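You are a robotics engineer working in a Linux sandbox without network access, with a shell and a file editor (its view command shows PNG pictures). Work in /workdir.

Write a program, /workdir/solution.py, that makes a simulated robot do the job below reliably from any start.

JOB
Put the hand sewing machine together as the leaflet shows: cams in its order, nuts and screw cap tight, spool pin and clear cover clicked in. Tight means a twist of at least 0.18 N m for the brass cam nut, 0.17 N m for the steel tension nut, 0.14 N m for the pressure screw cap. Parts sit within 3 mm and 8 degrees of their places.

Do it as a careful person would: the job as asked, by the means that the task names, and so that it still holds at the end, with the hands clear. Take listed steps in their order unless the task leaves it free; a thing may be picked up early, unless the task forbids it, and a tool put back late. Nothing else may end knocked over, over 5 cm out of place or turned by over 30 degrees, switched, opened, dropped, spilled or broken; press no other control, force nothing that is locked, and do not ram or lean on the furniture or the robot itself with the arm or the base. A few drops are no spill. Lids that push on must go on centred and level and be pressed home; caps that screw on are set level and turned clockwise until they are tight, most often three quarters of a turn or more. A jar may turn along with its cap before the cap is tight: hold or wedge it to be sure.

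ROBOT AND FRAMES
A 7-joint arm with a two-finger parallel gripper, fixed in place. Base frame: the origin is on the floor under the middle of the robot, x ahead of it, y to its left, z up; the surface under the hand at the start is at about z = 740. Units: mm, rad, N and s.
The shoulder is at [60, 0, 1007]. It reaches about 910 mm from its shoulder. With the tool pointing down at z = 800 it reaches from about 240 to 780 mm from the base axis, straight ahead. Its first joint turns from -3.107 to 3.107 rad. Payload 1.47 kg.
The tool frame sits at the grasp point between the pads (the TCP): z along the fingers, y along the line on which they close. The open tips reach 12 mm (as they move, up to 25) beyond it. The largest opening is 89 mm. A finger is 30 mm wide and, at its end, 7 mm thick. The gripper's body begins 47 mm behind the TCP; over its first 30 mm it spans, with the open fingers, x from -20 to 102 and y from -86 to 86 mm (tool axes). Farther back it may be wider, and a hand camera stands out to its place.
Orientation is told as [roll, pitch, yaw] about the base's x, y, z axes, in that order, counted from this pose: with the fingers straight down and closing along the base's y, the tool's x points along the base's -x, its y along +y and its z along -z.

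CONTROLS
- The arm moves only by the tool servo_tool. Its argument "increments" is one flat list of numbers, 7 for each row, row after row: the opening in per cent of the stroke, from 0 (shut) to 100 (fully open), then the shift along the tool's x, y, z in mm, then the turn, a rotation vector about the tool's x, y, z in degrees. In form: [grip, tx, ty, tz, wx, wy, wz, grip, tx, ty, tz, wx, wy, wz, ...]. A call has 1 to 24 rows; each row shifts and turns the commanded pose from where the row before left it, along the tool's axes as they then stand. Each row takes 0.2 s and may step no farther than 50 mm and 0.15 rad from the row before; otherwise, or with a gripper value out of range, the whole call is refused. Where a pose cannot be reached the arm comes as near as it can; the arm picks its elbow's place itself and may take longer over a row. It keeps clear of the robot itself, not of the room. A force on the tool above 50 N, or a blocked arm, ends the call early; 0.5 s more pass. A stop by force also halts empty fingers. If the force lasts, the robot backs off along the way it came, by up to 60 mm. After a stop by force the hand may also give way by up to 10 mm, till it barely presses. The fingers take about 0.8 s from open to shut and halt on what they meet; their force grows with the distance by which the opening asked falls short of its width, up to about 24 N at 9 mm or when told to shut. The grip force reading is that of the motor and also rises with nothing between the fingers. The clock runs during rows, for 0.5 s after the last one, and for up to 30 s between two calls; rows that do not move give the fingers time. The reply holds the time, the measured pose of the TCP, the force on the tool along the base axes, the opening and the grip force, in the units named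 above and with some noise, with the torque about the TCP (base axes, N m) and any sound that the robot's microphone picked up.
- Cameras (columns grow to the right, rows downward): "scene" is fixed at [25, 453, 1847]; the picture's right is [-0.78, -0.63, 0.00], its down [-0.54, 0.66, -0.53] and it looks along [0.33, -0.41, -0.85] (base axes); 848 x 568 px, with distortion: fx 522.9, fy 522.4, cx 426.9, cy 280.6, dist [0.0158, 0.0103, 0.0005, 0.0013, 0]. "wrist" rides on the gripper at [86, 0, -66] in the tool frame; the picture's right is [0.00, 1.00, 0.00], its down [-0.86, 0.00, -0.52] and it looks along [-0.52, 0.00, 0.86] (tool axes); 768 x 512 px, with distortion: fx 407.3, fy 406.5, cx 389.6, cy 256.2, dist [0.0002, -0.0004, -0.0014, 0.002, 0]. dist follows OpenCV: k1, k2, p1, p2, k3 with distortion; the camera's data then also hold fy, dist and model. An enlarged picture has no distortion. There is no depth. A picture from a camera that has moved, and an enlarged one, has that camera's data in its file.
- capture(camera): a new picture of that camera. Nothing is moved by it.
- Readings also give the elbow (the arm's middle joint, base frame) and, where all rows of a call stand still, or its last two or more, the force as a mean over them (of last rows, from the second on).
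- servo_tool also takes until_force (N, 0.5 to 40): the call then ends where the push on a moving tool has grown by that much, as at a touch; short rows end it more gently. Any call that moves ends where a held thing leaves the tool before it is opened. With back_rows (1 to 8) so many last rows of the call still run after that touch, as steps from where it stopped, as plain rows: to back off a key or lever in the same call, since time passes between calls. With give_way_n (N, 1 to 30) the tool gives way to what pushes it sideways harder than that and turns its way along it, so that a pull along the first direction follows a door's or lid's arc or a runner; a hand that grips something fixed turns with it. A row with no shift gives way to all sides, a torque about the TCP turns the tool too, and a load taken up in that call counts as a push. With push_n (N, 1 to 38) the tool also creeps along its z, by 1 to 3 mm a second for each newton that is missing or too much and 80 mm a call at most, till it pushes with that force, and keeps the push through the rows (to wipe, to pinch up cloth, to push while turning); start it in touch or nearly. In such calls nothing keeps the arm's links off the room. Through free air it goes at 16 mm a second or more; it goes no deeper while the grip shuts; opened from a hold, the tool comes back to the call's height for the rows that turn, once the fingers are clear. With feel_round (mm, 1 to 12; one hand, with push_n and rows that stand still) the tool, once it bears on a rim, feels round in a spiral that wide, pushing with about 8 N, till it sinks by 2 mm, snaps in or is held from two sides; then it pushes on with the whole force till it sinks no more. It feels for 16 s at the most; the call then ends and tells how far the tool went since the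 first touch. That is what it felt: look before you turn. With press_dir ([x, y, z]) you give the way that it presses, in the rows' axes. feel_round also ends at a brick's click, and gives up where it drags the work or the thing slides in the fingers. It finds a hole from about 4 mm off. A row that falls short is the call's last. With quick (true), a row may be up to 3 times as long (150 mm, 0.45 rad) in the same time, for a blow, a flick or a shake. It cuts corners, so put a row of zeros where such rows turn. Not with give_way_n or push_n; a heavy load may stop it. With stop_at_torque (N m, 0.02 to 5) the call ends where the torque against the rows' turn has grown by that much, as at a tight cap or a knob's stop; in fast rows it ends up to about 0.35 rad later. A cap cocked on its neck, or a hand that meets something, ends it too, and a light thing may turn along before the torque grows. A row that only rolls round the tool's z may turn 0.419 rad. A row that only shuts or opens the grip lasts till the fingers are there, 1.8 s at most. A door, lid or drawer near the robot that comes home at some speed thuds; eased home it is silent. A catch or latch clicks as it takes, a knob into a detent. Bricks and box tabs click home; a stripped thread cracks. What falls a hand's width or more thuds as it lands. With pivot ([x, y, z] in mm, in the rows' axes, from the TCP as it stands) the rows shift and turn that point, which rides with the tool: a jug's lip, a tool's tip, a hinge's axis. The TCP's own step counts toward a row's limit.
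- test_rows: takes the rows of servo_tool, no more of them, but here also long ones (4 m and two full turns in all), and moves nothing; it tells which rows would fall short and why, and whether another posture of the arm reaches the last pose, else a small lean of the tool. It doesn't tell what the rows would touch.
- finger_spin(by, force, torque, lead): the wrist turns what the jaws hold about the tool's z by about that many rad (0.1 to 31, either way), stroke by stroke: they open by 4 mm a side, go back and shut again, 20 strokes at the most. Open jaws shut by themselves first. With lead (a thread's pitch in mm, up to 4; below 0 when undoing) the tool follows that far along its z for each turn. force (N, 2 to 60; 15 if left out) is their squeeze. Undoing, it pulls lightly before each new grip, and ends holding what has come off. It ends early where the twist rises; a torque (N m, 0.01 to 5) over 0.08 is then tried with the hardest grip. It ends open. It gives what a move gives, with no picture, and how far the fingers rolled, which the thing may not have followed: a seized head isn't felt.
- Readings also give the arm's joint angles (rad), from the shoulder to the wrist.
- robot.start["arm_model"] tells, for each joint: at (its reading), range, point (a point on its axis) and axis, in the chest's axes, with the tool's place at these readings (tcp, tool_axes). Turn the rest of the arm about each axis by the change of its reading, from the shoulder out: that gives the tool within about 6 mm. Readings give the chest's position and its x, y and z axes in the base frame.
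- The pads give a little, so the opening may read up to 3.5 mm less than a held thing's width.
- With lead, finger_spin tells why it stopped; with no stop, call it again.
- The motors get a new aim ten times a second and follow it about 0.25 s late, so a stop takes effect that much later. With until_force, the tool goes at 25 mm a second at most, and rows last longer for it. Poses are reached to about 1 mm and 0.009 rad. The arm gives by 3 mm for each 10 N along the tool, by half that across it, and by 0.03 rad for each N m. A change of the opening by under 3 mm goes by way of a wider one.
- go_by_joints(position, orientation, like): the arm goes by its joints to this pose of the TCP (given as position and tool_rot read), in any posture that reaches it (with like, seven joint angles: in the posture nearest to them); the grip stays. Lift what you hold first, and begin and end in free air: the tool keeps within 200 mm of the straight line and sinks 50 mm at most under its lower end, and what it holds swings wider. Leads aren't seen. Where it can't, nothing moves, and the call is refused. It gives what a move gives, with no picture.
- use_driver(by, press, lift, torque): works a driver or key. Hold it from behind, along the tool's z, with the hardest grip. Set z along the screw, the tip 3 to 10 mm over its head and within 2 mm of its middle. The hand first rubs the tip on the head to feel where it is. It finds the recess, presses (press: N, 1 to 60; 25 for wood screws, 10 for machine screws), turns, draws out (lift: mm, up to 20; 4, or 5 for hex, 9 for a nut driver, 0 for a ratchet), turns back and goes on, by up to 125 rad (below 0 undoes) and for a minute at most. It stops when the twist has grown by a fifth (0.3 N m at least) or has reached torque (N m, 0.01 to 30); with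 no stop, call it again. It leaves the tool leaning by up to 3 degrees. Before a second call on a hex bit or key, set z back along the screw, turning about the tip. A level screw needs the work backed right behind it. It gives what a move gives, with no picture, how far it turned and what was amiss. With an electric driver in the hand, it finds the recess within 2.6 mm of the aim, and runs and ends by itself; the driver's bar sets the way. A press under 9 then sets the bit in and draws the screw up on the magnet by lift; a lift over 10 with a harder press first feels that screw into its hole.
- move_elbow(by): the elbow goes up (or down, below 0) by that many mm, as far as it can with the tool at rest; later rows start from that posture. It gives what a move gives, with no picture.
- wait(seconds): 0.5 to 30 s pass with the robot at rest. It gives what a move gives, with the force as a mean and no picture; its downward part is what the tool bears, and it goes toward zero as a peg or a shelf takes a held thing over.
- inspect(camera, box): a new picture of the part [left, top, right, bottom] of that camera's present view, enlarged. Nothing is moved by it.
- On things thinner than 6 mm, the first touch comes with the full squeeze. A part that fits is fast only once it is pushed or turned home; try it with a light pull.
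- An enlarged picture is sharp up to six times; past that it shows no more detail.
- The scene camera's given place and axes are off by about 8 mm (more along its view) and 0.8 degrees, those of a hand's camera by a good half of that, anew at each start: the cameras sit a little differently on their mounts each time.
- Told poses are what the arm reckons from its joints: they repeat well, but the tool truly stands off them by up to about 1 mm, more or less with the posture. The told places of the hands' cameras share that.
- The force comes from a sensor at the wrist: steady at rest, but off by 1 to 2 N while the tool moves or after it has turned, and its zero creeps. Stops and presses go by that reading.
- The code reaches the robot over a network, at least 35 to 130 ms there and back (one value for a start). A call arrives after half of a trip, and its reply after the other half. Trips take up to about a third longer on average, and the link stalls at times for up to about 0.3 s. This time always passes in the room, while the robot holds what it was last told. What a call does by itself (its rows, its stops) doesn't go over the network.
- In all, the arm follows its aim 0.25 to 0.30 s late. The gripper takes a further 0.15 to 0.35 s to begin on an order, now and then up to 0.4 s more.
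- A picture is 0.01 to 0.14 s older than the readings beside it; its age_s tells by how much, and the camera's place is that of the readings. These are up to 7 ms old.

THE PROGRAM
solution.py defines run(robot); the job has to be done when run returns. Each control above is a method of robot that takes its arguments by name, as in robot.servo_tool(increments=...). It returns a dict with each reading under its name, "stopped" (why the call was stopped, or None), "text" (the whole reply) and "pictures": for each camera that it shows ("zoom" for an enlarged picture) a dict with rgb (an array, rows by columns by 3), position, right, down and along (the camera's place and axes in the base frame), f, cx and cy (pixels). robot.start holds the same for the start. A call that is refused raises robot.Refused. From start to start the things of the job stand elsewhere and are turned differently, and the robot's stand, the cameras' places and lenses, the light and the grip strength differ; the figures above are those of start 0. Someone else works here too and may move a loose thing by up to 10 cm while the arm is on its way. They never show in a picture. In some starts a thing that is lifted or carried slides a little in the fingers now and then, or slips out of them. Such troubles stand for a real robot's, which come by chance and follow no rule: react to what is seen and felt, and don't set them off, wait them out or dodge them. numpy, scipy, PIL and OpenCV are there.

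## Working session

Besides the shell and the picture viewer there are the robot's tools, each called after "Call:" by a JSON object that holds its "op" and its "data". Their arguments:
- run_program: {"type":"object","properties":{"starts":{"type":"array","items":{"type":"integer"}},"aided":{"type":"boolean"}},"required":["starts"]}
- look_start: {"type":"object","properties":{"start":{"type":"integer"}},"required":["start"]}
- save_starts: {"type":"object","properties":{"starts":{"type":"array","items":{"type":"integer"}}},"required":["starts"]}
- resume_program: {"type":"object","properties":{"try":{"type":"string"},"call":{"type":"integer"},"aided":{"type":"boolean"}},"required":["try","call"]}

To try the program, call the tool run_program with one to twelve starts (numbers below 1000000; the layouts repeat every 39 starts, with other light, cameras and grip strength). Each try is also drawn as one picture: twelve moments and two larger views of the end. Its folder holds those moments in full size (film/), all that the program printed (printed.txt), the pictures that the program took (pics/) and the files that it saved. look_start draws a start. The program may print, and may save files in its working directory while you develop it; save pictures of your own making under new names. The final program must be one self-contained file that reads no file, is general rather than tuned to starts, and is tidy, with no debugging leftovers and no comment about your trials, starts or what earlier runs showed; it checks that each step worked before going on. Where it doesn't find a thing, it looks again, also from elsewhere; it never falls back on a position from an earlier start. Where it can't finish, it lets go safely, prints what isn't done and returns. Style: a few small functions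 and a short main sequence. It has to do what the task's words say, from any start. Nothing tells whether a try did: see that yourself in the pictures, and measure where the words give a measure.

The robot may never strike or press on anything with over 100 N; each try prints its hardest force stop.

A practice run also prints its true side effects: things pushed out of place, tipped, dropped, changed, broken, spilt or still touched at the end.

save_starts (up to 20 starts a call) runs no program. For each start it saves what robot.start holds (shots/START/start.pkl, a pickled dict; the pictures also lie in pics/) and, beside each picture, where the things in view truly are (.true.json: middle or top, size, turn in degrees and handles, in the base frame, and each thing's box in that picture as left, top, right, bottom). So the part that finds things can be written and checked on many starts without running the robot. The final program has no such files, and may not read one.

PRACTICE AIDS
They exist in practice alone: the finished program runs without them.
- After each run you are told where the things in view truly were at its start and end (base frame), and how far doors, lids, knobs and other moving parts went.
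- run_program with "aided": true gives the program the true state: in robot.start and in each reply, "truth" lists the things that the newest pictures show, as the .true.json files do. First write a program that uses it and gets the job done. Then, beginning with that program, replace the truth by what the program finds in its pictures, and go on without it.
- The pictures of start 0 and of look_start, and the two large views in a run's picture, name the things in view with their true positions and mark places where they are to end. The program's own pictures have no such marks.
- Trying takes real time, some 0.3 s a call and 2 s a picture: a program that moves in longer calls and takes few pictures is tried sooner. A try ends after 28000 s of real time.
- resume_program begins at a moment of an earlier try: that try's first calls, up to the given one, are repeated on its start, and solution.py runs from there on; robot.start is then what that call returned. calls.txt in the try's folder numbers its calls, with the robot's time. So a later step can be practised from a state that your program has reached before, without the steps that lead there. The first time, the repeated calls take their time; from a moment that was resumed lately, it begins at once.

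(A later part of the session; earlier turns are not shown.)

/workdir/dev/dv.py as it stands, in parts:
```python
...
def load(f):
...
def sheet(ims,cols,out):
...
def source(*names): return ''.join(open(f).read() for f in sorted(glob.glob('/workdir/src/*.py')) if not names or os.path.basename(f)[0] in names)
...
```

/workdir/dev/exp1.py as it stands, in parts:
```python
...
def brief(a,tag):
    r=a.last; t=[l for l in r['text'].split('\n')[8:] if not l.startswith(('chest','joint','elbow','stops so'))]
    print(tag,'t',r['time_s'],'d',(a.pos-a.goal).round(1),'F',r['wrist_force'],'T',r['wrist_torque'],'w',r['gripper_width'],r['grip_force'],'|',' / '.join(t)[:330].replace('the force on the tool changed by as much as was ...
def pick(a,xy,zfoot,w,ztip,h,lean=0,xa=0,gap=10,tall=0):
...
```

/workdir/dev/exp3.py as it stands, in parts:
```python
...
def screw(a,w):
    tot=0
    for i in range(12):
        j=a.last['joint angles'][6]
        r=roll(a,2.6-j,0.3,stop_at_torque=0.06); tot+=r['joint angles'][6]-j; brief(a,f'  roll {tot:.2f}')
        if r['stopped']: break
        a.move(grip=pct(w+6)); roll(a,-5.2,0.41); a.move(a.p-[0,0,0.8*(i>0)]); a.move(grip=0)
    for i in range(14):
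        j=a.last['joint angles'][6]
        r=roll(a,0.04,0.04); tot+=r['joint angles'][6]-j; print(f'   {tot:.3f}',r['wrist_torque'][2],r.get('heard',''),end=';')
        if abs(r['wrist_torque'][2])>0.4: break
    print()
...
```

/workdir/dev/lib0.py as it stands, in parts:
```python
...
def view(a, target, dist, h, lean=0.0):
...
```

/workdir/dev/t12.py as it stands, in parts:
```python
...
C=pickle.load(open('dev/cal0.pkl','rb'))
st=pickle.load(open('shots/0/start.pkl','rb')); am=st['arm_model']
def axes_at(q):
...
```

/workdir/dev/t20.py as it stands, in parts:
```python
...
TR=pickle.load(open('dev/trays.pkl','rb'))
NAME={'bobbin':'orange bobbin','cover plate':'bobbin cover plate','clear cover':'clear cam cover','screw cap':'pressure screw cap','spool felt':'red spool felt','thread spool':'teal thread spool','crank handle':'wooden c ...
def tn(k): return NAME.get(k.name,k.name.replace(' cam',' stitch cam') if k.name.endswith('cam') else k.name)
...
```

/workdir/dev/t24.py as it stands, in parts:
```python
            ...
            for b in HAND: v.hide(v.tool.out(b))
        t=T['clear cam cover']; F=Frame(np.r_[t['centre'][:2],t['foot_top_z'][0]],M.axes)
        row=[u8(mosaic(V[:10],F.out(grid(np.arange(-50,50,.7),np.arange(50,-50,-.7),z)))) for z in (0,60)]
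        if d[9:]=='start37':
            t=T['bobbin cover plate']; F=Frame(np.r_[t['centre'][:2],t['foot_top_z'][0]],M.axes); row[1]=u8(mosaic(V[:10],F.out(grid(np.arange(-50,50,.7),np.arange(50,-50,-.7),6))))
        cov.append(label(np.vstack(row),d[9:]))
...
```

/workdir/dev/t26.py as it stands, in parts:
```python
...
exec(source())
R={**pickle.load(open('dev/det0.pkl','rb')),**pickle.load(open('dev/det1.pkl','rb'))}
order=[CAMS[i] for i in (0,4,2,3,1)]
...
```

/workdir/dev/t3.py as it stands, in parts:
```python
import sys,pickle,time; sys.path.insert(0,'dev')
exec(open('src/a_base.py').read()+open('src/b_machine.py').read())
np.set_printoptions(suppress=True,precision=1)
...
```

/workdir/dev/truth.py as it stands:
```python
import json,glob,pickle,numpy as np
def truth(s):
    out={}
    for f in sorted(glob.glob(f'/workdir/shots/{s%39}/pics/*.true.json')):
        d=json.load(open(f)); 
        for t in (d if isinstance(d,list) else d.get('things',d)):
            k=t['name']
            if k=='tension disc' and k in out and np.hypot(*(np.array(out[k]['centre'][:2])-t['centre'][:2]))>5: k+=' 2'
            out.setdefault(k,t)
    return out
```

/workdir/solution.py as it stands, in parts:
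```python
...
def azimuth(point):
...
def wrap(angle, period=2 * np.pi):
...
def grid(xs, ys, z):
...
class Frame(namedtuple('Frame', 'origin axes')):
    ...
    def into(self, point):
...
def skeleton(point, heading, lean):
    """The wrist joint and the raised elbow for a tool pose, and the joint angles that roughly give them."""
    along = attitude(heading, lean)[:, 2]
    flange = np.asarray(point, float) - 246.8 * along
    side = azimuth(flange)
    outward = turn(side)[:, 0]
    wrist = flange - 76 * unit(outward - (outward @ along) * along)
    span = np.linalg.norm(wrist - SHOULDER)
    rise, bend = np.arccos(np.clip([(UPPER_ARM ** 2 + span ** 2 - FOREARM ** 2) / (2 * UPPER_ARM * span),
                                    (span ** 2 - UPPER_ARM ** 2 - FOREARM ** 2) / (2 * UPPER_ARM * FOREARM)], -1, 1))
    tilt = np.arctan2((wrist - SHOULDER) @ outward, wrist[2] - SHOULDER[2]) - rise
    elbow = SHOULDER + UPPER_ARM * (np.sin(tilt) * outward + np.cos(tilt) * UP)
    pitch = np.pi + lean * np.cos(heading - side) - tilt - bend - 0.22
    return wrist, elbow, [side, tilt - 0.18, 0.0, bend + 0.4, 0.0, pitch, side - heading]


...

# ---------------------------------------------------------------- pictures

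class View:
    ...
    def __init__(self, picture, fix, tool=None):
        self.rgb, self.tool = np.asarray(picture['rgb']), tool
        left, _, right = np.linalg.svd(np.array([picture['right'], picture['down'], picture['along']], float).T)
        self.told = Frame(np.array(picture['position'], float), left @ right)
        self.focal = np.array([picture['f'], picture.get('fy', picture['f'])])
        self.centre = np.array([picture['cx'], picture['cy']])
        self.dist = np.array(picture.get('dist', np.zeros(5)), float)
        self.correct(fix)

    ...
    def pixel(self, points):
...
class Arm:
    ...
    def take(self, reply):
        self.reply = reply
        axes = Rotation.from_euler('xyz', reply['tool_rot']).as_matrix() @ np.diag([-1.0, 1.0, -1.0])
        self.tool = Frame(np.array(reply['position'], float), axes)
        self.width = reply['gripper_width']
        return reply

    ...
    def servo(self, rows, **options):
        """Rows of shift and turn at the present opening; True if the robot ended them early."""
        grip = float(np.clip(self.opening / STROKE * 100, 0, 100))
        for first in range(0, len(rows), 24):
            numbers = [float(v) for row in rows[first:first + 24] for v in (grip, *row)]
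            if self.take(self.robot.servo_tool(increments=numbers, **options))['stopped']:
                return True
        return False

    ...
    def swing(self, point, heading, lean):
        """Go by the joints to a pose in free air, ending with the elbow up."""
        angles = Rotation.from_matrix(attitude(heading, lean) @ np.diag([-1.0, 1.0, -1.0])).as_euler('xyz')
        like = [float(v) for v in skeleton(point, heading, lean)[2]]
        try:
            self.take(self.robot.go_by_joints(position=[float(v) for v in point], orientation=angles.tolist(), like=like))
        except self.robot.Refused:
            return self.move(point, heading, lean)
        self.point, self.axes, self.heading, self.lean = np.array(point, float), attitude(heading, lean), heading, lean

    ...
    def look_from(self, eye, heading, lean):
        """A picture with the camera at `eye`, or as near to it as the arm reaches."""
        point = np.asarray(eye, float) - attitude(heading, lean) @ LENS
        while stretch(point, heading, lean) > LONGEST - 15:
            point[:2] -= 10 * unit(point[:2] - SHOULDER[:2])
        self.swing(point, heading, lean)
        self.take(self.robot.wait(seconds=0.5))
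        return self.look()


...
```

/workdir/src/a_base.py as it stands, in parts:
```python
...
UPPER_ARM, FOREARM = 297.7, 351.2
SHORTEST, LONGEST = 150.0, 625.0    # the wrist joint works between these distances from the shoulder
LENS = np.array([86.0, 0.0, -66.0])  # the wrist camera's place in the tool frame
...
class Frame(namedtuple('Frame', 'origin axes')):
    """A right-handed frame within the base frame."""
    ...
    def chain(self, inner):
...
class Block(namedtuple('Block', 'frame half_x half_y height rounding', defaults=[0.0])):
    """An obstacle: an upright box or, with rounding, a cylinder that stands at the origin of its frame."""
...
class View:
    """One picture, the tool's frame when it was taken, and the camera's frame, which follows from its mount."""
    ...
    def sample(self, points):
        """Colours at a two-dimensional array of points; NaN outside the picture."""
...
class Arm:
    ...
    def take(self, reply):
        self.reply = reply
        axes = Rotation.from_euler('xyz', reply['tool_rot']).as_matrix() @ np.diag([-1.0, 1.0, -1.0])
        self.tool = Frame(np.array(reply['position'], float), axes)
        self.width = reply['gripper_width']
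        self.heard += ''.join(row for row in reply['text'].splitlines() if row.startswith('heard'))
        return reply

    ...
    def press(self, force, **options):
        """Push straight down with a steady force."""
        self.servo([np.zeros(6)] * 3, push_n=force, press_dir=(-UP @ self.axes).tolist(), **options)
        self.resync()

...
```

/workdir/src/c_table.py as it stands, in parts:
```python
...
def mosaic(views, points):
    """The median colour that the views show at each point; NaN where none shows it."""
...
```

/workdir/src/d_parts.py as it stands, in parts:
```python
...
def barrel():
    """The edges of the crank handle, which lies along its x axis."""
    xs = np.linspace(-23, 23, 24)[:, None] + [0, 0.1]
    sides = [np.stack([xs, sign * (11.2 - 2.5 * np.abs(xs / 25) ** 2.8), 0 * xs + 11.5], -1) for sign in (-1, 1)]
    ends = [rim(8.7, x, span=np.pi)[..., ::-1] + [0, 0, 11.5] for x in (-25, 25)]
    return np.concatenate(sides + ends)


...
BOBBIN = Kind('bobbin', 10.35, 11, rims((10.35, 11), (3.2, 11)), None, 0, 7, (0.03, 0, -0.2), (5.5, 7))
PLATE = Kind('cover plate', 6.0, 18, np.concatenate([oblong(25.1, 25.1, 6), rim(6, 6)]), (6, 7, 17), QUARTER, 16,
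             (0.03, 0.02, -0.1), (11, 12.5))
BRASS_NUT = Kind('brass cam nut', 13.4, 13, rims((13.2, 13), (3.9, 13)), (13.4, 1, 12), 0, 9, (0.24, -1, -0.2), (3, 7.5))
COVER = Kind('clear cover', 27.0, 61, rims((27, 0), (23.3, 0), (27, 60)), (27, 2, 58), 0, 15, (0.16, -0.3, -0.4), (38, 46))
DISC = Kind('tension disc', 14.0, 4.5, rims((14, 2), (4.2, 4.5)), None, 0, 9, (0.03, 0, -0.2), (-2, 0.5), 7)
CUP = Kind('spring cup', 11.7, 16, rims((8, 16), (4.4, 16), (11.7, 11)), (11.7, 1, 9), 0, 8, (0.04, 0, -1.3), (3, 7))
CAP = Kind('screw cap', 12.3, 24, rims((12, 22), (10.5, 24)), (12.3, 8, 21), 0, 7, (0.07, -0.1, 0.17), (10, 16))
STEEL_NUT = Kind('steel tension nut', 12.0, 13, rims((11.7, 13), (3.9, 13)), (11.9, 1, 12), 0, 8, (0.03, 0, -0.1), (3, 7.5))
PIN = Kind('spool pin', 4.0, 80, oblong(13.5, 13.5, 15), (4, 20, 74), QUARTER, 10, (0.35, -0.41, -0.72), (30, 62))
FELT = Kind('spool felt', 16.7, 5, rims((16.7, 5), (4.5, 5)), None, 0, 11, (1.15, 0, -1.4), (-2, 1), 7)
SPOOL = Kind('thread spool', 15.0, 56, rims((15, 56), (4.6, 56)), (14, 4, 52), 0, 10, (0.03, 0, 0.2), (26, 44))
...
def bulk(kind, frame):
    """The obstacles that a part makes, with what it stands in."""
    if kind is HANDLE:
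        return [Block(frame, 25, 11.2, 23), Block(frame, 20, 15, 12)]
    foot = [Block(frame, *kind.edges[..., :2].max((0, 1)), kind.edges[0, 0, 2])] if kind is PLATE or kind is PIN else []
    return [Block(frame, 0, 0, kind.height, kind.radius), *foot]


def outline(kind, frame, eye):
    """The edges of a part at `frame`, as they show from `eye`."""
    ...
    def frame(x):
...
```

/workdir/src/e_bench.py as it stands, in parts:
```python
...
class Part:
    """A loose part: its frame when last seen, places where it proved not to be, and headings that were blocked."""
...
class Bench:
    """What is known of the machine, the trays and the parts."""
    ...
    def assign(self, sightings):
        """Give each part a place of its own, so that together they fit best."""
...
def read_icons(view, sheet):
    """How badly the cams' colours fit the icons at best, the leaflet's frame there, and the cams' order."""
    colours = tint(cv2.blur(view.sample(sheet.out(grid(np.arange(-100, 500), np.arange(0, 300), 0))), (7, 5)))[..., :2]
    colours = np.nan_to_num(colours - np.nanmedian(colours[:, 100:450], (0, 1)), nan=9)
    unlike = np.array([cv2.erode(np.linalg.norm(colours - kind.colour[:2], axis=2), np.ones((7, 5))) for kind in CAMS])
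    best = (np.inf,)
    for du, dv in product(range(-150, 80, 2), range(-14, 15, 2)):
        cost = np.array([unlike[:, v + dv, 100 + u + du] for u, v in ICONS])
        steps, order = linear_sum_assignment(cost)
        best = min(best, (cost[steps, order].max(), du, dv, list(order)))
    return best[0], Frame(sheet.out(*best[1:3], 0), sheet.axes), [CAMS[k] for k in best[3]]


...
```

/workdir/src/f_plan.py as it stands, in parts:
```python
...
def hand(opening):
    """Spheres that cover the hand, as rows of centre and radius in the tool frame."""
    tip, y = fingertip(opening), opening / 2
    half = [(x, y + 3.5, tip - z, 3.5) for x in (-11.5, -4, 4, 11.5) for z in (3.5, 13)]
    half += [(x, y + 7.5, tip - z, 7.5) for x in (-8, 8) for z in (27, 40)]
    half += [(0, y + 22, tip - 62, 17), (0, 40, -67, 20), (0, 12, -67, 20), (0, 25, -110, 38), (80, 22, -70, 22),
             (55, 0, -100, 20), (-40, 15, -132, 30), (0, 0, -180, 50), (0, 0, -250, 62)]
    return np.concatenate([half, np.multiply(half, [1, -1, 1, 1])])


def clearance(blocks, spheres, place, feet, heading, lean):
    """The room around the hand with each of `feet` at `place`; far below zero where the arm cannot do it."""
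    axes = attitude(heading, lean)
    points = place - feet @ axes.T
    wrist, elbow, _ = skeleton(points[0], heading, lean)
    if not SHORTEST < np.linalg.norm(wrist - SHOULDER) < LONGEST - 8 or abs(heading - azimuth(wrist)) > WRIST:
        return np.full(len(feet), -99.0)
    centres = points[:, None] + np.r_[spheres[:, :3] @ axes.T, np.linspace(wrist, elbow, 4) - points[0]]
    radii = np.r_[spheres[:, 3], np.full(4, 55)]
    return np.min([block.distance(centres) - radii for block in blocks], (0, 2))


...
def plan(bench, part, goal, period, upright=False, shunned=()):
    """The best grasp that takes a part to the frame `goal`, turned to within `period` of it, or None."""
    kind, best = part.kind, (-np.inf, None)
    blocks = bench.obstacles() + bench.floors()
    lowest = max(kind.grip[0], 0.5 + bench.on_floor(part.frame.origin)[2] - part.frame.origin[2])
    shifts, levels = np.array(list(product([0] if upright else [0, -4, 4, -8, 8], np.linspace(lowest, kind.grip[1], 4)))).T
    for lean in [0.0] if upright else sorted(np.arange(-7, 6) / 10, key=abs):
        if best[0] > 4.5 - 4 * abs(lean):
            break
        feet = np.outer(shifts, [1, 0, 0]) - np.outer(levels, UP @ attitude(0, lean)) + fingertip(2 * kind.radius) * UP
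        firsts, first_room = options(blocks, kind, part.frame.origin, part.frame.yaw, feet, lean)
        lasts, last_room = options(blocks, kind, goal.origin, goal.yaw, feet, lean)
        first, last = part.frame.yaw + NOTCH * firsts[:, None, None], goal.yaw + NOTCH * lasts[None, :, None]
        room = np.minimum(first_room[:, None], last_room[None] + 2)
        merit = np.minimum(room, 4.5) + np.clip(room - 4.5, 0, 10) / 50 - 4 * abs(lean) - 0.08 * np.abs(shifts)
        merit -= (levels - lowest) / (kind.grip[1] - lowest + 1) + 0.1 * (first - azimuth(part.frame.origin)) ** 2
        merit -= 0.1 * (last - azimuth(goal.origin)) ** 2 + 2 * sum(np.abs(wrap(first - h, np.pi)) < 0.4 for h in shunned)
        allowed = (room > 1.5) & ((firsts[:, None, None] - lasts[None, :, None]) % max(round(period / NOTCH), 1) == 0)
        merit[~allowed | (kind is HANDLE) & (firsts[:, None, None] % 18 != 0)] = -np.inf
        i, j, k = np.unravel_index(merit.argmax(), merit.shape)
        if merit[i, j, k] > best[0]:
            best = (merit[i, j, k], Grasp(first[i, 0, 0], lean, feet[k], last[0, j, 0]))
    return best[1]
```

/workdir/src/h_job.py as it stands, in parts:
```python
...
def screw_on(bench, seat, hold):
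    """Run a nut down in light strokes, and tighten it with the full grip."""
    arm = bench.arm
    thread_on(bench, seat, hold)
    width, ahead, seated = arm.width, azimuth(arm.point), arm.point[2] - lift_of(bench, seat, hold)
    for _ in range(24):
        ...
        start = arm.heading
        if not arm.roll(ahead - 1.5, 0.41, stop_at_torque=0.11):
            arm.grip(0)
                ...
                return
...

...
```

View /workdir/v/a.jpg

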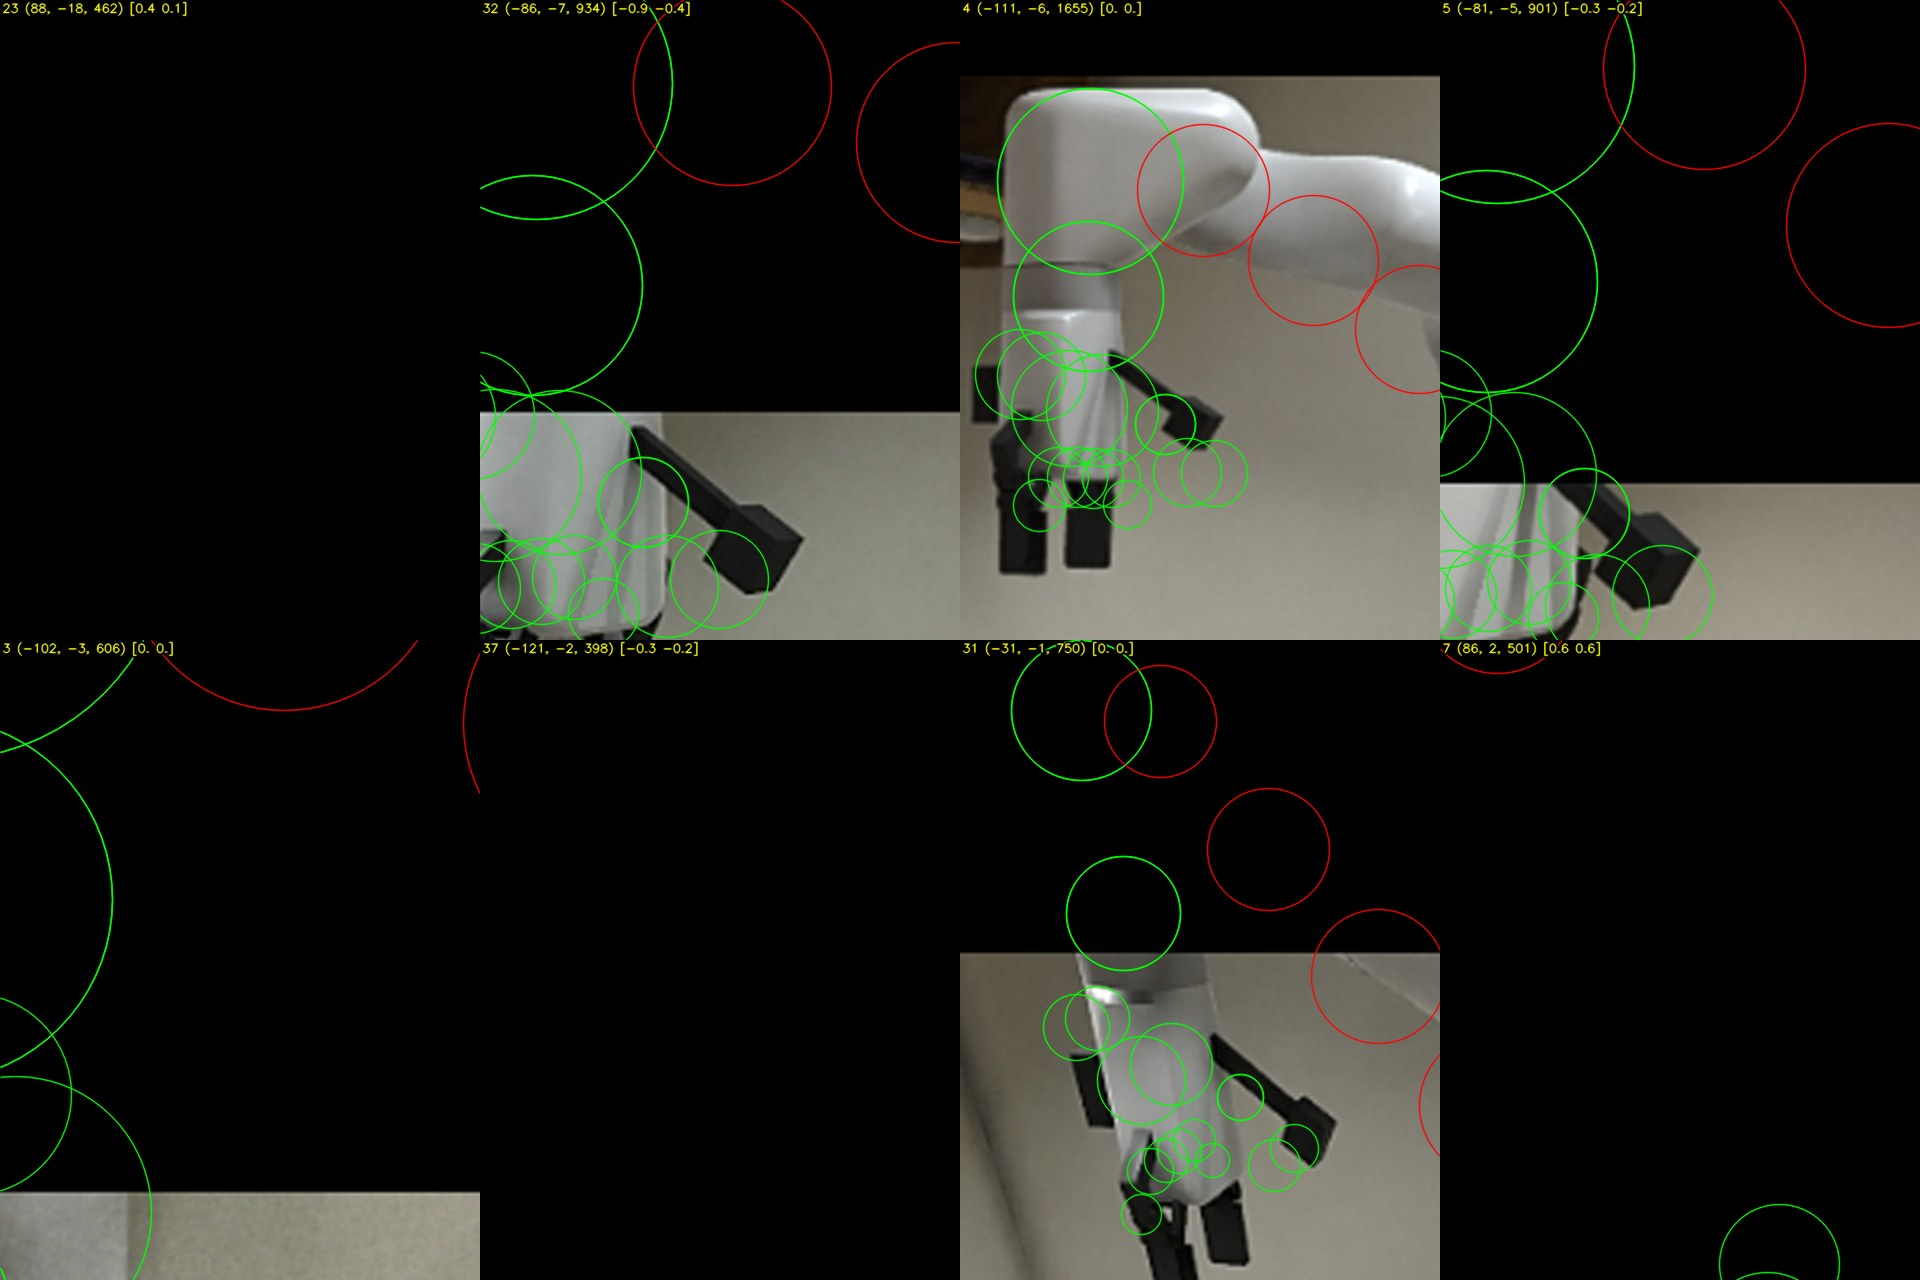

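```bash
cd /workdir; python3 - <<'E'
def sub(f,*pairs):
    s=open(f).read()
    for a,b in pairs:
        assert a in s,(f,a)
        s=s.replace(a,b)
    open(f,'w').write(s)
open('dev/ed.py','w').write('''def sub(f,*pairs):
    f='/workdir/'+f; s=open(f).read()
    for a,b in pairs:
        assert a in s,(f,a)
        s=s.replace(a,b)
    open(f,'w').write(s)
''')
sub('src/a_base.py',('150.0, 625.0','150.0, 630.0'))
sub('src/f_plan.py',('LONGEST - 8','LONGEST - 1'),('np.full(4, 55)','np.full(4, 42)'),('(80, 22, -70, 22)','(82, 6, -74, 22)'),('(0, 0, -250, 62)','(0, 0, -250, 56)'),('[0, -4, 4, -8, 8]','[0, -4, 4, -8, 8, -11, 11]'),('np.arange(-7, 6)','np.arange(-9, 8)'))
sub('src/d_parts.py',("[Block(frame, 25, 11.2, 23), Block(frame, 20, 15, 12)]","[Block(frame, 25, 11.2, 23)]"))
E
export OMP_NUM_THREADS=1; (python3 dev/t26.py 0 & python3 dev/t26.py 1; wait) | sed 's/bobse 0.2, //; s/bobin 0.2, //; s/covte 0.2, //'
```

```text
start1 5 bobin 0.3, whiam -0.1, spoin -0.2, throl -0.1
start0 6 redam 0.2, braut*[194. 139.] 0.1, steut*[507.  50.] -0.2, spoin -0.1
start11 6 gream 0.0, steut*[195. 154.] 0.1
start10 6 bluam -0.1, yelam -0.5, whiam -0.2, gream -0.2, braut*[196. 132.] 0.2, sprup -0.1
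start3 7 yelam -0.1, gream -0.1, braut*[167. 157.] -0.2, scrap*[-79. 270.] -0.9, steut*[386.  81.] -0.1, spoin -0.2
start2 6 braut*[177. 137.] 0.1, steut*[478. 123.] -0.3, spoin -0.1
start5 6 braut*[  17. -183.] 0.1
start4 6 yelam -0.2, whiam -0.1, braut*[181. 140.] 0.2
start6 5 bluam -0.2, yelam -0.3, gream -0.1
start7 6 cleer -0.2, sprup 0.3
start9 5 spoin -0.1, throl -0.3
start8 5 bobin -0.5, braut*[483.  97.] -0.2, sprup -0.2, spoin -0.1
start13 5 braut*[ 362. -209.] 0.0
start16 7 yelam -0.2, NONE white cam*[-17. 276.], braut*[525. 110.] -0.4, steut*[181. 141.] 0.2, spoin -0.1
start21 5 redam 0.1, steut*[516.  56.] -0.1
start22 6 sprup -0.1, steut*[197. 134.] 0.2
start27 6 redam 0.4, braut*[179. 142.] 0.1, steut*[237. 129.] 0.1
start33 4 covte 0.2
start35 4 covte 0.2
start37 5 covte 0.3, yelam -0.1, steut*[477. 130.] -0.2
start24 4 covte 0.2
```

```bash
cd /workdir; cat > dev/t28.py <<'E'
from dv import *
from truth import truth
L=[]
for s in range(39):
    for n,t in truth(s).items():
        r=np.hypot(t['centre'][0]-60,t['centre'][1]); L.append((round(r),s,n,t['centre'][:2]))
L.sort(reverse=True)
for x in L[:16]: print(x)
print(L[-4:])
for f in sorted(glob.glob('runs/01[456]*/truth.json')):
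    s=int(f.split('start')[1].split('/')[0]); T=json.load(open(f))['truth']; T0=truth(s)
    for n in T:
        if n in T0 and 'disc' not in n and np.hypot(*(np.array(T[n]['centre'][:2])-T0[n]['centre'][:2]))>3: print(f,n,T0[n]['centre'],T[n]['centre'])
E
python3 dev/t28.py
```

```text
(824, 16, 'white stitch cam', [573.0, 645.0])
(813, 10, 'yellow stitch cam', [193.0, 802.0])
(801, 8, 'orange bobbin', [191.0, 790.0])
(791, 16, 'brass cam nut', [838.0, 144.0])
(776, 29, 'teal thread spool', [563.0, -591.0])
(772, 9, 'teal thread spool', [565.0, -584.0])
(761, 1, 'orange bobbin', [492.0, 627.0])
(757, 6, 'yellow stitch cam', [142.0, 753.0])
(756, 4, 'yellow stitch cam', [543.0, 582.0])
(753, 8, 'spring cup', [509.0, 605.0])
(749, 26, 'yellow stitch cam', [633.0, 482.0])
(748, 30, 'green stitch cam', [798.0, 122.0])
(745, 8, 'brass cam nut', [799.0, 95.0])
(744, 25, 'yellow stitch cam', [759.0, 256.0])
(744, 6, 'blue stitch cam', [332.0, 692.0])
(742, 10, 'green stitch cam', [31.0, 741.0])
[(191, 23, 'orange bobbin', [251.0, 4.0]), (184, 27, 'red stitch cam', [243.0, 23.0]), (183, 31, 'brass cam nut', [242.0, -17.0]), (181, 20, 'spring cup', [238.0, 30.0])]
```

```bash
cd /workdir; cat > dev/tail.py <<'E'


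# ======================= development only =======================
import time, pickle, traceback, sys
np.set_printoptions(suppress=True, precision=1, linewidth=200)
LOG = open('log.txt', 'w'); SHOTS = []; STATE = dict(truth={}, t=0, t0=time.time(), call=0)
NAME={'bobbin':'orange bobbin','cover plate':'bobbin cover plate','clear cover':'clear cam cover','screw cap':'pressure screw cap','spool felt':'red spool felt','thread spool':'teal thread spool','crank handle':'wooden crank handle'}
def tn(k): return NAME.get(k.name,k.name.replace(' cam',' stitch cam') if k.name.endswith('cam') else k.name)
def log(*a): print('%6.1f #%d'%(STATE['t'],STATE['call']),*a,file=LOG,flush=True)
class Spy:
    def __init__(s,r): s.r=r; s.start=r.start; s.Refused=r.Refused
    def __getattr__(s,n):
        def f(**k):
            try: r=getattr(s.r,n)(**k)
            except s.Refused as e: log('REFUSED',n,str(e)[:200]); raise
            STATE['call']+=1; STATE['t']=r.get('time_s',STATE['t'])
            if r.get('pictures'): STATE['truth']=r.get('truth',[])
            if 'position' in r:
                t=[l for l in r['text'].split('\n')[8:] if not l.startswith(('chest','joint','elbow','stops so'))]
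                t=' / '.join(t).replace("the force on the tool changed by as much as was asked; the commanded pose now lies on the row's line, as far along as the tool got",'touch').replace('; the commanded pose is now the measured one','')
                o={a:b for a,b in k.items() if a not in('increments','position','orientation','like','press_dir')}
                log('   .',n[:5],len(k.get('increments',[]))//7,o or '',np.array(r['position']),'F',np.array(r['wrist_force']),'Tz',r['wrist_torque'][2],'w',r['gripper_width'],r['grip_force'],'j',np.array(r['joint angles'])[[2,4,6]],'|',t[:260])
            return r
        return f
def spy(name):
    def wrap_(g):
        inner=globals()[name]; globals()[name]=lambda *a,**k: g(inner,*a,**k)
    return wrap_
@spy('locate')
def _(f,kind,view,expected,pivot,spread,*a,**k):
    out=f(kind,view,expected,pivot,spread,*a,**k); fr,sup=out[:2]; who=sys._getframe(2).f_code.co_name
    d=(fr.origin-expected.origin)@pivot.axes; rv=np.degrees(Rotation.from_matrix(fr.axes@expected.axes.T).as_rotvec()@pivot.axes)
    tt=[t for t in STATE['truth'] if t['name']==tn(kind)]; tr=''
    if tt:
        t=min(tt,key=lambda t:np.linalg.norm(fr.origin-t['centre'])); tr='truth-fit %s tilt %s'%((np.array(t['centre'])-fr.out(0,0,kind.height/2))@pivot.axes,t['tilt'])
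    log('LOC',who,kind.name,'d',d,'rot',rv,'sup %.2f'%sup,tr)
    im=view.rgb.copy()
    for F,c in((expected,(255,0,0)),(fr,(0,255,0))):
        for p in view.pixel(outline(kind,F,view.eye.origin)[:,0]): cv2.circle(im,(int(np.clip(p[0],-99,999)*16),int(np.clip(p[1],-99,999)*16)),30,c,-1,cv2.LINE_AA,4)
    im=cv2.resize(im,(384,256),interpolation=cv2.INTER_AREA)
    for c,w in(((0,0,0),3),((255,255,0),1)): cv2.putText(im,'#%d %s %s %.2f'%(STATE['call'],who,kind.name,sup),(2,14),0,0.5,c,w,cv2.LINE_AA)
    cv2.imwrite('loc_%04d_%s_%s.jpg'%(STATE['call'],who,kind.name.replace(' ','')),im[:,:,::-1])
    pickle.dump(dict(kind=kind.name,tool=tuple(view.tool),eye=tuple(view.eye),expected=tuple(expected),pivot=tuple(pivot),spread=spread,found=tuple(fr),sup=sup,truth=tt,call=STATE['call'],who=who,white=STATE.get('white')),open('loc_%04d.pkl'%STATE['call'],'wb'))
    return out
@spy('plan')
def _(f,bench,part,*a,**k):
    g=f(bench,part,*a,**k); log('PLAN',part.kind.name,bench.machine.into(part.frame.origin),g and 'h %.2f lean %.1f foot %s last %.2f'%(g[0]-azimuth(part.frame.origin),g[1],g[2],wrap(g[3]-bench.machine.yaw))); return g
@spy('install')
def _(f,bench,part,seat):
    log('=== INSTALL',seat.kind.name,'real %d'%(time.time()-STATE['t0'])); STATE['bench']=bench
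    try: return f(bench,part,seat)
    except Failed as e: log('FAILED',e); raise
@spy('lift_of')
def _(f,bench,seat,hold):
    v=f(bench,seat,hold)
    if STATE.get('lift')!=(STATE['call']): log('     lift %.1f xy'%v,bench.machine.into(bench.arm.tool.out(hold.origin))[:2]-seat.place[:2])
    STATE['lift']=STATE['call']; return v
_study=Bench.study
def study(self,views):
    got=[]; self.assign=lambda s:(got.extend(s),Bench.assign(self,s)); _study(self,views); STATE['white']=self.white; del self.assign
    log('STUDY',self.machine.origin,'%.2f'%np.degrees(self.machine.yaw),self.arm.mount.origin,[c.name[0] for c in self.cams])
    log('  ',[(p.kind.name,p.frame and self.machine.into(p.frame.origin)[:2].round().tolist(),p.frame and [round(float(max([s for s,n,f in got if self.loose[n] is p and (np.linalg.norm(f.origin-p.frame.origin)<9)==w]+[-1])),2) for w in (True,False)]) for p in self.loose])
    pickle.dump(dict(machine=tuple(self.machine),sheet=tuple(self.sheet),trays=[tuple(t) for t in self.trays],mount=tuple(self.arm.mount),tools=[tuple(v.tool) for v in views],loose=[(p.kind.name,p.frame and tuple(p.frame)) for p in self.loose]),open('study_%04d.pkl'%STATE['call'],'wb'))
    im=np.nan_to_num(mosaic(views,self.machine.out(grid(np.arange(-500,620,1.2),np.arange(340,-250,-1.2),14)))).clip(0,255).astype(np.uint8)
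    for p in self.loose:
        if p.frame:
            q=self.machine.into(p.frame.origin); q=(int((q[0]+500)/1.2),int((340-q[1])/1.2)); cv2.circle(im,q,2,(255,0,255),-1); cv2.putText(im,p.kind.name[:9],(q[0]-20,q[1]-16),0,0.38,(0,0,255),1,cv2.LINE_AA)
    cv2.imwrite('study_%04d.jpg'%STATE['call'],im[:,:,::-1])
Bench.study=study
_run=run
def run(robot):
    try: _run(Spy(robot))
    except Exception: log(traceback.format_exc()); print(traceback.format_exc()[-600:])
    b=STATE.get('bench'); log('END real %d'%(time.time()-STATE['t0']),b and [p.kind.name for p in b.loose])
E
cat > build.sh <<'E'
#!/bin/bash
cd /workdir; cat src/*.py > solution.py; if [ "$1" != final ]; then cat dev/tail.py $1 >> solution.py; fi; python3 -c "import ast;ast.parse(open('solution.py').read())" && wc -l solution.py
E
chmod +x build.sh; ./build.sh
```

```text
1130 solution.py
```

Call:
{"op": "run_program", "data": {"starts": [0,1,5,7], "aided": true}}

```text
start 0: the program ran to its end; ended at 57 s after 50 calls; force stops 0; side effects: none; picture: runs/017_start0/film.png
truly, at the start (base frame, mm): bobbin case middle [272.0, 218.0, 747.0], turned 106.0 degrees; orange bobbin middle [288.0, 344.0, 746.0], turned 146.0 degrees; bobbin cover plate middle [519.0, 198.0, 758.0], turned -90.0 degrees; blue stitch cam middle [455.0, 282.0, 753.0], turned -90.0 degrees; yellow stitch cam middle [401.0, 386.0, 744.0], turned 176.0 degrees; red stitch cam middle [274.0, 57.0, 744.0], turned 40.0 degrees; white stitch cam middle [668.0, 129.0, 744.0], turned -24.0 degrees; green stitch cam middle [391.0, 282.0, 753.0], turned -90.0 degrees; tension disc middle [327.0, -398.0, 758.0], turned -90.0 degrees; tension disc middle [391.0, -398.0, 758.0], turned -90.0 degrees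; spring cup middle [401.0, 228.0, 757.0], turned -7.0 degrees; red spool felt middle [455.0, -398.0, 758.0], turned -90.0 degrees; teal thread spool middle [273.0, -446.0, 768.0], turned 131.0 degrees; wooden crank handle middle [327.0, -482.0, 761.0], turned 91.0 degrees; brass cam nut middle [624.0, -260.0, 747.0], turned 11.0 degrees; clear cam cover middle [455.0, -482.0, 779.0], turned -90.0 degrees
truly, at the end (base frame, mm): bobbin case middle [272.0, 218.0, 747.0], turned 106.0 degrees; orange bobbin middle [288.0, 344.0, 746.0], turned 146.0 degrees; bobbin cover plate middle [519.0, 198.0, 758.0], turned -90.0 degrees; blue stitch cam middle [455.0, 282.0, 753.0], turned -90.0 degrees; yellow stitch cam middle [401.0, 386.0, 744.0], turned 176.0 degrees; red stitch cam middle [274.0, 57.0, 744.0], turned 40.0 degrees; white stitch cam middle [668.0, 129.0, 744.0], turned -24.0 degrees; green stitch cam middle [391.0, 282.0, 753.0], turned -90.0 degrees; tension disc middle [327.0, -398.0, 758.0], turned -90.0 degrees; tension disc middle [391.0, -398.0, 758.0], turned -90.0 degrees; spring cup middle [401.0, 228.0, 757.0], turned -7.0 degrees; red spool felt middle [455.0, -398.0, 758.0], turned -90.0 degrees; teal thread spool middle [273.0, -446.0, 768.0], turned 131.0 degrees; wooden crank handle middle [327.0, -482.0, 761.0], turned 91.0 degrees; brass cam nut middle [624.0, -260.0, 747.0], turned 11.0 degrees; clear cam cover middle [455.0, -482.0, 779.0], turned -90.0 degrees
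Traceback (most recent call last):
  File "solution.py", line 1128, in run
    try: _run(Spy(robot))
         ~~~~^^^^^^^^^^^^
  File "solution.py", line 1045, in run
    bench = Bench(Arm(robot))
  File "solution.py", line 646, in __init__
    self.sheet, self.cams = read_leaflet(arm, self.machine)
                            ~~~~~~~~~~~~^^^^^^^^^^^^^^^^^^^
  File "solution.py", line 754, in read_leaflet
    raise Failed('the leaflet could not be read')
<run_path>.Failed: the leaflet could not be read

start 1: the program ran to its end; ended at 54 s after 50 calls; force stops 0; side effects: none; picture: runs/017_start1/film.png
truly, at the start (base frame, mm): bobbin case middle [172.0, 377.0, 747.0], turned 180.0 degrees; orange bobbin middle [492.0, 627.0, 746.0], turned -22.0 degrees; bobbin cover plate middle [262.0, 613.0, 758.0], turned -45.0 degrees; blue stitch cam middle [43.0, 645.0, 744.0], turned 147.0 degrees; yellow stitch cam middle [144.0, 604.0, 753.0], turned 94.0 degrees; red stitch cam middle [106.0, 536.0, 753.0], turned 118.0 degrees; white stitch cam middle [111.0, 709.0, 744.0], turned 35.0 degrees; green stitch cam middle [219.0, 566.0, 753.0], turned 125.0 degrees; tension disc middle [548.0, 56.0, 758.0], turned -45.0 degrees; tension disc middle [593.0, 101.0, 758.0], turned -45.0 degrees; spring cup middle [329.0, 268.0, 748.0], turned 143.0 degrees; red spool felt middle [639.0, 146.0, 758.0], turned -45.0 degrees; teal thread spool middle [759.0, 199.0, 777.0], turned 37.0 degrees; wooden crank handle middle [607.0, -4.0, 761.0], turned 135.0 degrees; brass cam nut middle [433.0, 128.0, 747.0], turned -177.0 degrees; clear cam cover middle [698.0, 87.0, 779.0], turned -45.0 degrees
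truly, at the end (base frame, mm): bobbin case middle [172.0, 377.0, 747.0], turned 180.0 degrees; orange bobbin middle [492.0, 627.0, 746.0], turned -22.0 degrees; bobbin cover plate middle [262.0, 613.0, 758.0], turned -45.0 degrees; blue stitch cam middle [43.0, 645.0, 744.0], turned 147.0 degrees; yellow stitch cam middle [144.0, 604.0, 753.0], turned 94.0 degrees; red stitch cam middle [106.0, 536.0, 753.0], turned 118.0 degrees; white stitch cam middle [111.0, 709.0, 744.0], turned 35.0 degrees; green stitch cam middle [219.0, 566.0, 753.0], turned 125.0 degrees; tension disc middle [548.0, 56.0, 758.0], turned -45.0 degrees; tension disc middle [593.0, 101.0, 758.0], turned -45.0 degrees; spring cup middle [329.0, 268.0, 748.0], turned 143.0 degrees; red spool felt middle [639.0, 146.0, 758.0], turned -45.0 degrees; teal thread spool middle [759.0, 199.0, 777.0], turned 37.0 degrees; wooden crank handle middle [607.0, -4.0, 761.0], turned 135.0 degrees; brass cam nut middle [433.0, 128.0, 747.0], turned -177.0 degrees; clear cam cover middle [698.0, 87.0, 779.0], turned -45.0 degrees
Traceback (most recent call last):
  File "solution.py", line 1128, in run
    try: _run(Spy(robot))
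         ~~~~^^^^^^^^^^^^
  File "solution.py", line 1045, in run
    bench = Bench(Arm(robot))
  File "solution.py", line 646, in __init__
    self.sheet, self.cams = read_leaflet(arm, self.machine)
                            ~~~~~~~~~~~~^^^^^^^^^^^^^^^^^^^
  File "solution.py", line 754, in read_leaflet
    raise Failed('the leaflet could not be read')
<run_path>.Failed: the leaflet could not be read

start 5: the program ran to its end; ended at 54 s after 50 calls; force stops 0; side effects: none; picture: runs/017_start5/film.png
truly, at the start (base frame, mm): bobbin case middle [264.0, 395.0, 747.0], turned 27.0 degrees; orange bobbin middle [276.0, 323.0, 746.0], turned 17.0 degrees; bobbin cover plate middle [526.0, 362.0, 758.0], turned -78.0 degrees; blue stitch cam middle [382.0, 343.0, 753.0], turned 53.0 degrees; yellow stitch cam middle [387.0, 434.0, 753.0], turned -174.0 degrees; red stitch cam middle [310.0, 499.0, 744.0], turned -170.0 degrees; white stitch cam middle [627.0, 214.0, 744.0], turned -14.0 degrees; green stitch cam middle [281.0, 262.0, 744.0], turned -111.0 degrees; tension disc middle [327.0, -248.0, 758.0], turned -90.0 degrees; tension disc middle [391.0, -248.0, 758.0], turned -90.0 degrees; spring cup middle [447.0, 350.0, 757.0], turned 107.0 degrees; red spool felt middle [455.0, -248.0, 758.0], turned -90.0 degrees; teal thread spool middle [539.0, -307.0, 777.0], turned 173.0 degrees; wooden crank handle middle [327.0, -332.0, 761.0], turned 90.0 degrees; brass cam nut middle [303.0, 67.0, 747.0], turned 148.0 degrees; clear cam cover middle [455.0, -332.0, 779.0], turned -90.0 degrees
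truly, at the end (base frame, mm): bobbin case middle [264.0, 395.0, 747.0], turned 27.0 degrees; orange bobbin middle [276.0, 323.0, 746.0], turned 17.0 degrees; bobbin cover plate middle [526.0, 362.0, 758.0], turned -78.0 degrees; blue stitch cam middle [382.0, 343.0, 753.0], turned 53.0 degrees; yellow stitch cam middle [387.0, 434.0, 753.0], turned -174.0 degrees; red stitch cam middle [310.0, 499.0, 744.0], turned -170.0 degrees; white stitch cam middle [627.0, 214.0, 744.0], turned -14.0 degrees; green stitch cam middle [281.0, 262.0, 744.0], turned -111.0 degrees; tension disc middle [327.0, -248.0, 758.0], turned -90.0 degrees; tension disc middle [391.0, -248.0, 758.0], turned -90.0 degrees; spring cup middle [447.0, 350.0, 757.0], turned 107.0 degrees; red spool felt middle [455.0, -248.0, 758.0], turned -90.0 degrees; teal thread spool middle [539.0, -307.0, 777.0], turned 173.0 degrees; wooden crank handle middle [327.0, -332.0, 761.0], turned 90.0 degrees; brass cam nut middle [303.0, 67.0, 747.0], turned 148.0 degrees; clear cam cover middle [455.0, -332.0, 779.0], turned -90.0 degrees
Traceback (most recent call last):
  File "solution.py", line 1128, in run
    try: _run(Spy(robot))
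         ~~~~^^^^^^^^^^^^
  File "solution.py", line 1045, in run
    bench = Bench(Arm(robot))
  File "solution.py", line 646, in __init__
    self.sheet, self.cams = read_leaflet(arm, self.machine)
                            ~~~~~~~~~~~~^^^^^^^^^^^^^^^^^^^
  File "solution.py", line 754, in read_leaflet
    raise Failed('the leaflet could not be read')
<run_path>.Failed: the leaflet could not be read

start 7: the program ran to its end; ended at 57 s after 50 calls; force stops 0; side effects: none; picture: runs/017_start7/film.png
truly, at the start (base frame, mm): bobbin case middle [612.0, 130.0, 747.0], turned -122.0 degrees; orange bobbin middle [304.0, 347.0, 746.0], turned -137.0 degrees; bobbin cover plate middle [469.0, 198.0, 758.0], turned -90.0 degrees; blue stitch cam middle [370.0, 301.0, 753.0], turned 69.0 degrees; yellow stitch cam middle [533.0, 282.0, 753.0], turned -90.0 degrees; red stitch cam middle [418.0, 372.0, 744.0], turned -76.0 degrees; white stitch cam middle [385.0, 207.0, 753.0], turned 52.0 degrees; green stitch cam middle [292.0, 218.0, 753.0], turned -13.0 degrees; tension disc middle [277.0, -398.0, 758.0], turned -90.0 degrees; tension disc middle [341.0, -398.0, 758.0], turned -90.0 degrees; spring cup middle [241.0, -72.0, 748.0], turned 38.0 degrees; red spool felt middle [405.0, -398.0, 758.0], turned -90.0 degrees; teal thread spool middle [469.0, -482.0, 777.0], turned -90.0 degrees; wooden crank handle middle [277.0, -482.0, 761.0], turned 90.0 degrees; brass cam nut middle [487.0, -424.0, 755.0], turned 80.0 degrees; clear cam cover middle [489.0, -594.0, 770.0], turned 95.0 degrees
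truly, at the end (base frame, mm): bobbin case middle [612.0, 130.0, 747.0], turned -122.0 degrees; bobbin cover plate middle [469.0, 198.0, 758.0], turned -90.0 degrees; blue stitch cam middle [370.0, 301.0, 753.0], turned 69.0 degrees; yellow stitch cam middle [533.0, 282.0, 753.0], turned -90.0 degrees; red stitch cam middle [418.0, 372.0, 744.0], turned -76.0 degrees; white stitch cam middle [385.0, 207.0, 753.0], turned 52.0 degrees; green stitch cam middle [292.0, 218.0, 753.0], turned -13.0 degrees; spring cup middle [241.0, -72.0, 748.0], turned 38.0 degrees; red spool felt middle [405.0, -398.0, 758.0], turned -90.0 degrees; teal thread spool middle [469.0, -482.0, 777.0], turned -90.0 degrees; brass cam nut middle [487.0, -424.0, 755.0], turned 80.0 degrees; clear cam cover middle [489.0, -594.0, 770.0], turned 95.0 degrees; steel tension nut middle [548.0, -438.0, 755.0], turned 176.0 degrees; pressure screw cap middle [577.0, 79.0, 752.0], turned -164.0 degrees; spool pin middle [533.0, -482.0, 790.0], turned -90.0 degrees; sewing machine leaflet middle [688.0, -510.0, 873.0], turned -90.0 degrees
Traceback (most recent call last):
  File "solution.py", line 1128, in run
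    try: _run(Spy(robot))
         ~~~~^^^^^^^^^^^^
  File "solution.py", line 1045, in run
    bench = Bench(Arm(robot))
  File "solution.py", line 646, in __init__
    self.sheet, self.cams = read_leaflet(arm, self.machine)
                            ~~~~~~~~~~~~^^^^^^^^^^^^^^^^^^^
  File "solution.py", line 754, in read_leaflet
    raise Failed('the leaflet could not be read')
<run_path>.Failed: the leaflet could not be read
```

```bash
cd /workdir; python3 - <<'E'
import sys; sys.path.insert(0,'dev')
from ed import sub
sub('src/e_bench.py',("cv2.blur(view.sample(sheet.out(grid(np.arange(-100, 500), np.arange(0, 300), 0))), (7, 5))","cv2.GaussianBlur(view.sample(sheet.out(grid(np.arange(-100, 500), np.arange(0, 300), 0))), (9, 7), 0)"))
E
cat > dev/t29.py <<'E'
from dv import *
exec(source())
cal=pickle.load(open('dev/cal1.pkl','rb'))
for s in (0,1,5,7):
    M=Frame(*cal[f'runs/014_start{s}'][1]); S=M.chain(Frame([238,158,0],Rotation.from_euler('x',1.02).as_matrix()))
    for f in sorted(glob.glob(f'runs/017_start{s}/pics/*zoom.png')):
        c=load(f); v=View(c,Frame(np.array(c['position']),np.transpose([c['right'],c['down'],c['along']])),Frame(np.zeros(3),np.eye(3)))
        e,F,cams=read_icons(v,S); print(s,round(e,2),S.into(F.origin)[:2],[c.name[0] for c in cams])
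E
python3 dev/t29.py
cat > dev/mock.py <<'E'
from dv import *
exec(source())
R={**pickle.load(open('dev/det0.pkl','rb')),**pickle.load(open('dev/det1.pkl','rb'))}
M,S,TR,F=R['runs/014_start0']; st=pickle.load(open('shots/0/start.pkl','rb'))
class Robot:
    start=st; Refused=KeyError
    def __init__(s): s.p=np.array(st['position'],float); s.R=Rotation.from_euler('xyz',st['tool_rot']).as_matrix()@np.diag([-1.,1,-1]); s.w=88.8; s.j=st['joint angles'][6]; s.n=0
    def rep(s,stop=None): s.n+=1; return dict(position=s.p.tolist(),tool_rot=Rotation.from_matrix(s.R@np.diag([-1.,1,-1])).as_euler('xyz').tolist(),gripper_width=s.w,grip_force=24,stopped=stop,text='heard: snap',wrist_force=[0,0,0],wrist_torque=[0,0,0],**{'joint angles':[0]*6+[s.j]},pictures=dict(wrist=st['pictures']['wrist'],zoom=st['pictures']['wrist']))
    def servo_tool(s,increments,**k):
        for r in np.reshape(increments,(-1,7)):
            assert np.linalg.norm(r[1:4])<=50 and np.linalg.norm(r[4:])<=(24.0 if abs(r[1:6]).max()<1e-9 else 8.59),r
            s.p=s.p+s.R@r[1:4]; s.R=s.R@Rotation.from_rotvec(r[4:],degrees=True).as_matrix(); s.j+=np.radians(r[6]); s.w=max(r[0]*.888,CUR[0])
        return s.rep('torque' if 'stop_at_torque' in k else None)
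    def go_by_joints(s,position,orientation,like): s.p=np.array(position); s.R=Rotation.from_euler('xyz',orientation).as_matrix()@np.diag([-1.,1,-1]); s.j=like[6]; return s.rep()
    def wait(s,**k): return s.rep()
    def capture(s,**k): return s.rep()
    def inspect(s,camera,box): assert 0<=box[0]<box[2]<=768 and 0<=box[1]<box[3]<=512,box; return s.rep()
CUR=[0]
def init(B,arm):
    B.arm=arm; B.machine=Frame(*M); B.sheet=Frame(*S); B.trays=[Frame(*t) for t in TR]; B.loose=[Part(k) for k in KINDS]; B.built=[]; B.stands=[]; B.cams=CAMS; B.white=np.zeros(3)
    for p,f in zip(B.loose,F): p.frame=Frame(*f)
Bench.__init__=init; _l=locate; _p=pick
def locate(kind,view,expected,*a):
    t=time.time(); out=_l(kind,view,expected,*a); T.append(time.time()-t); return (expected,1.0,*out[2:])
def pick(b,part,g): CUR[0]=2*part.kind.radius; return _p(b,part,g)
discord=lambda *a:np.zeros(1); T=[]
r=Robot(); run(r); print('calls',r.n,'locate s',np.round(T,1))
E
python3 dev/mock.py 2>&1 | tail -20
```

```text
0 0.14 [-10.  -8.] ['b', 'y', 'r', 'w', 'g']
0 0.13 [-10.  -6.] ['b', 'y', 'r', 'w', 'g']
0 0.15 [-12.  -8.] ['b', 'y', 'r', 'w', 'g']
1 0.09 [-66.   2.] ['b', 'y', 'r', 'w', 'g']
1 0.09 [-68.   2.] ['b', 'y', 'r', 'w', 'g']
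1 0.06 [-70.   2.] ['b', 'y', 'r', 'w', 'g']
5 0.29 [2. 0.] ['b', 'y', 'r', 'w', 'g']
5 0.17 [ 4. -0.] ['b', 'y', 'r', 'w', 'g']
5 0.39 [-0. -2.] ['b', 'y', 'r', 'w', 'g']
7 0.1 [-6. -4.] ['b', 'y', 'r', 'w', 'g']
7 0.06 [-6. -2.] ['b', 'y', 'r', 'w', 'g']
7 0.06 [-6. -4.] ['b', 'y', 'r', 'w', 'g']
calls 393 locate s [0.1 0.1 0.  0.1 0.1 0.  0.1 0.1 0.1 0.2 0.1 0.  0.2 0.1 0.1 0.2 0.1 0.1 0.1 0.1 0.1 0.1 0.1 0.1 0.1 0.1 0.1 0.1 0.1 0.1 0.1 0.1 0.1 0.1 0.1 0.1 0.  0.1 0.1 0.1 0.1 0.1
 0.1 0.1 0.  0.1 0.1 0.1 0.1 0.1 0.1 0.1 0.1 0.1 0.1 0.1 0.1 0.1 0.1 0.1 0.1]
```

```bash
cd /workdir; sed -i 's/np.ones((7, 5))/np.ones((9, 9))/' src/e_bench.py; python3 dev/t29.py | awk '{printf "%s %s; ", $1,$2}'; ./build.sh
```

```text
0 0.14; 0 0.13; 0 0.14; 1 0.09; 1 0.09; 1 0.06; 5 0.09; 5 0.1; 5 0.11; 7 0.1; 7 0.06; 7 0.06; 1130 solution.py
```

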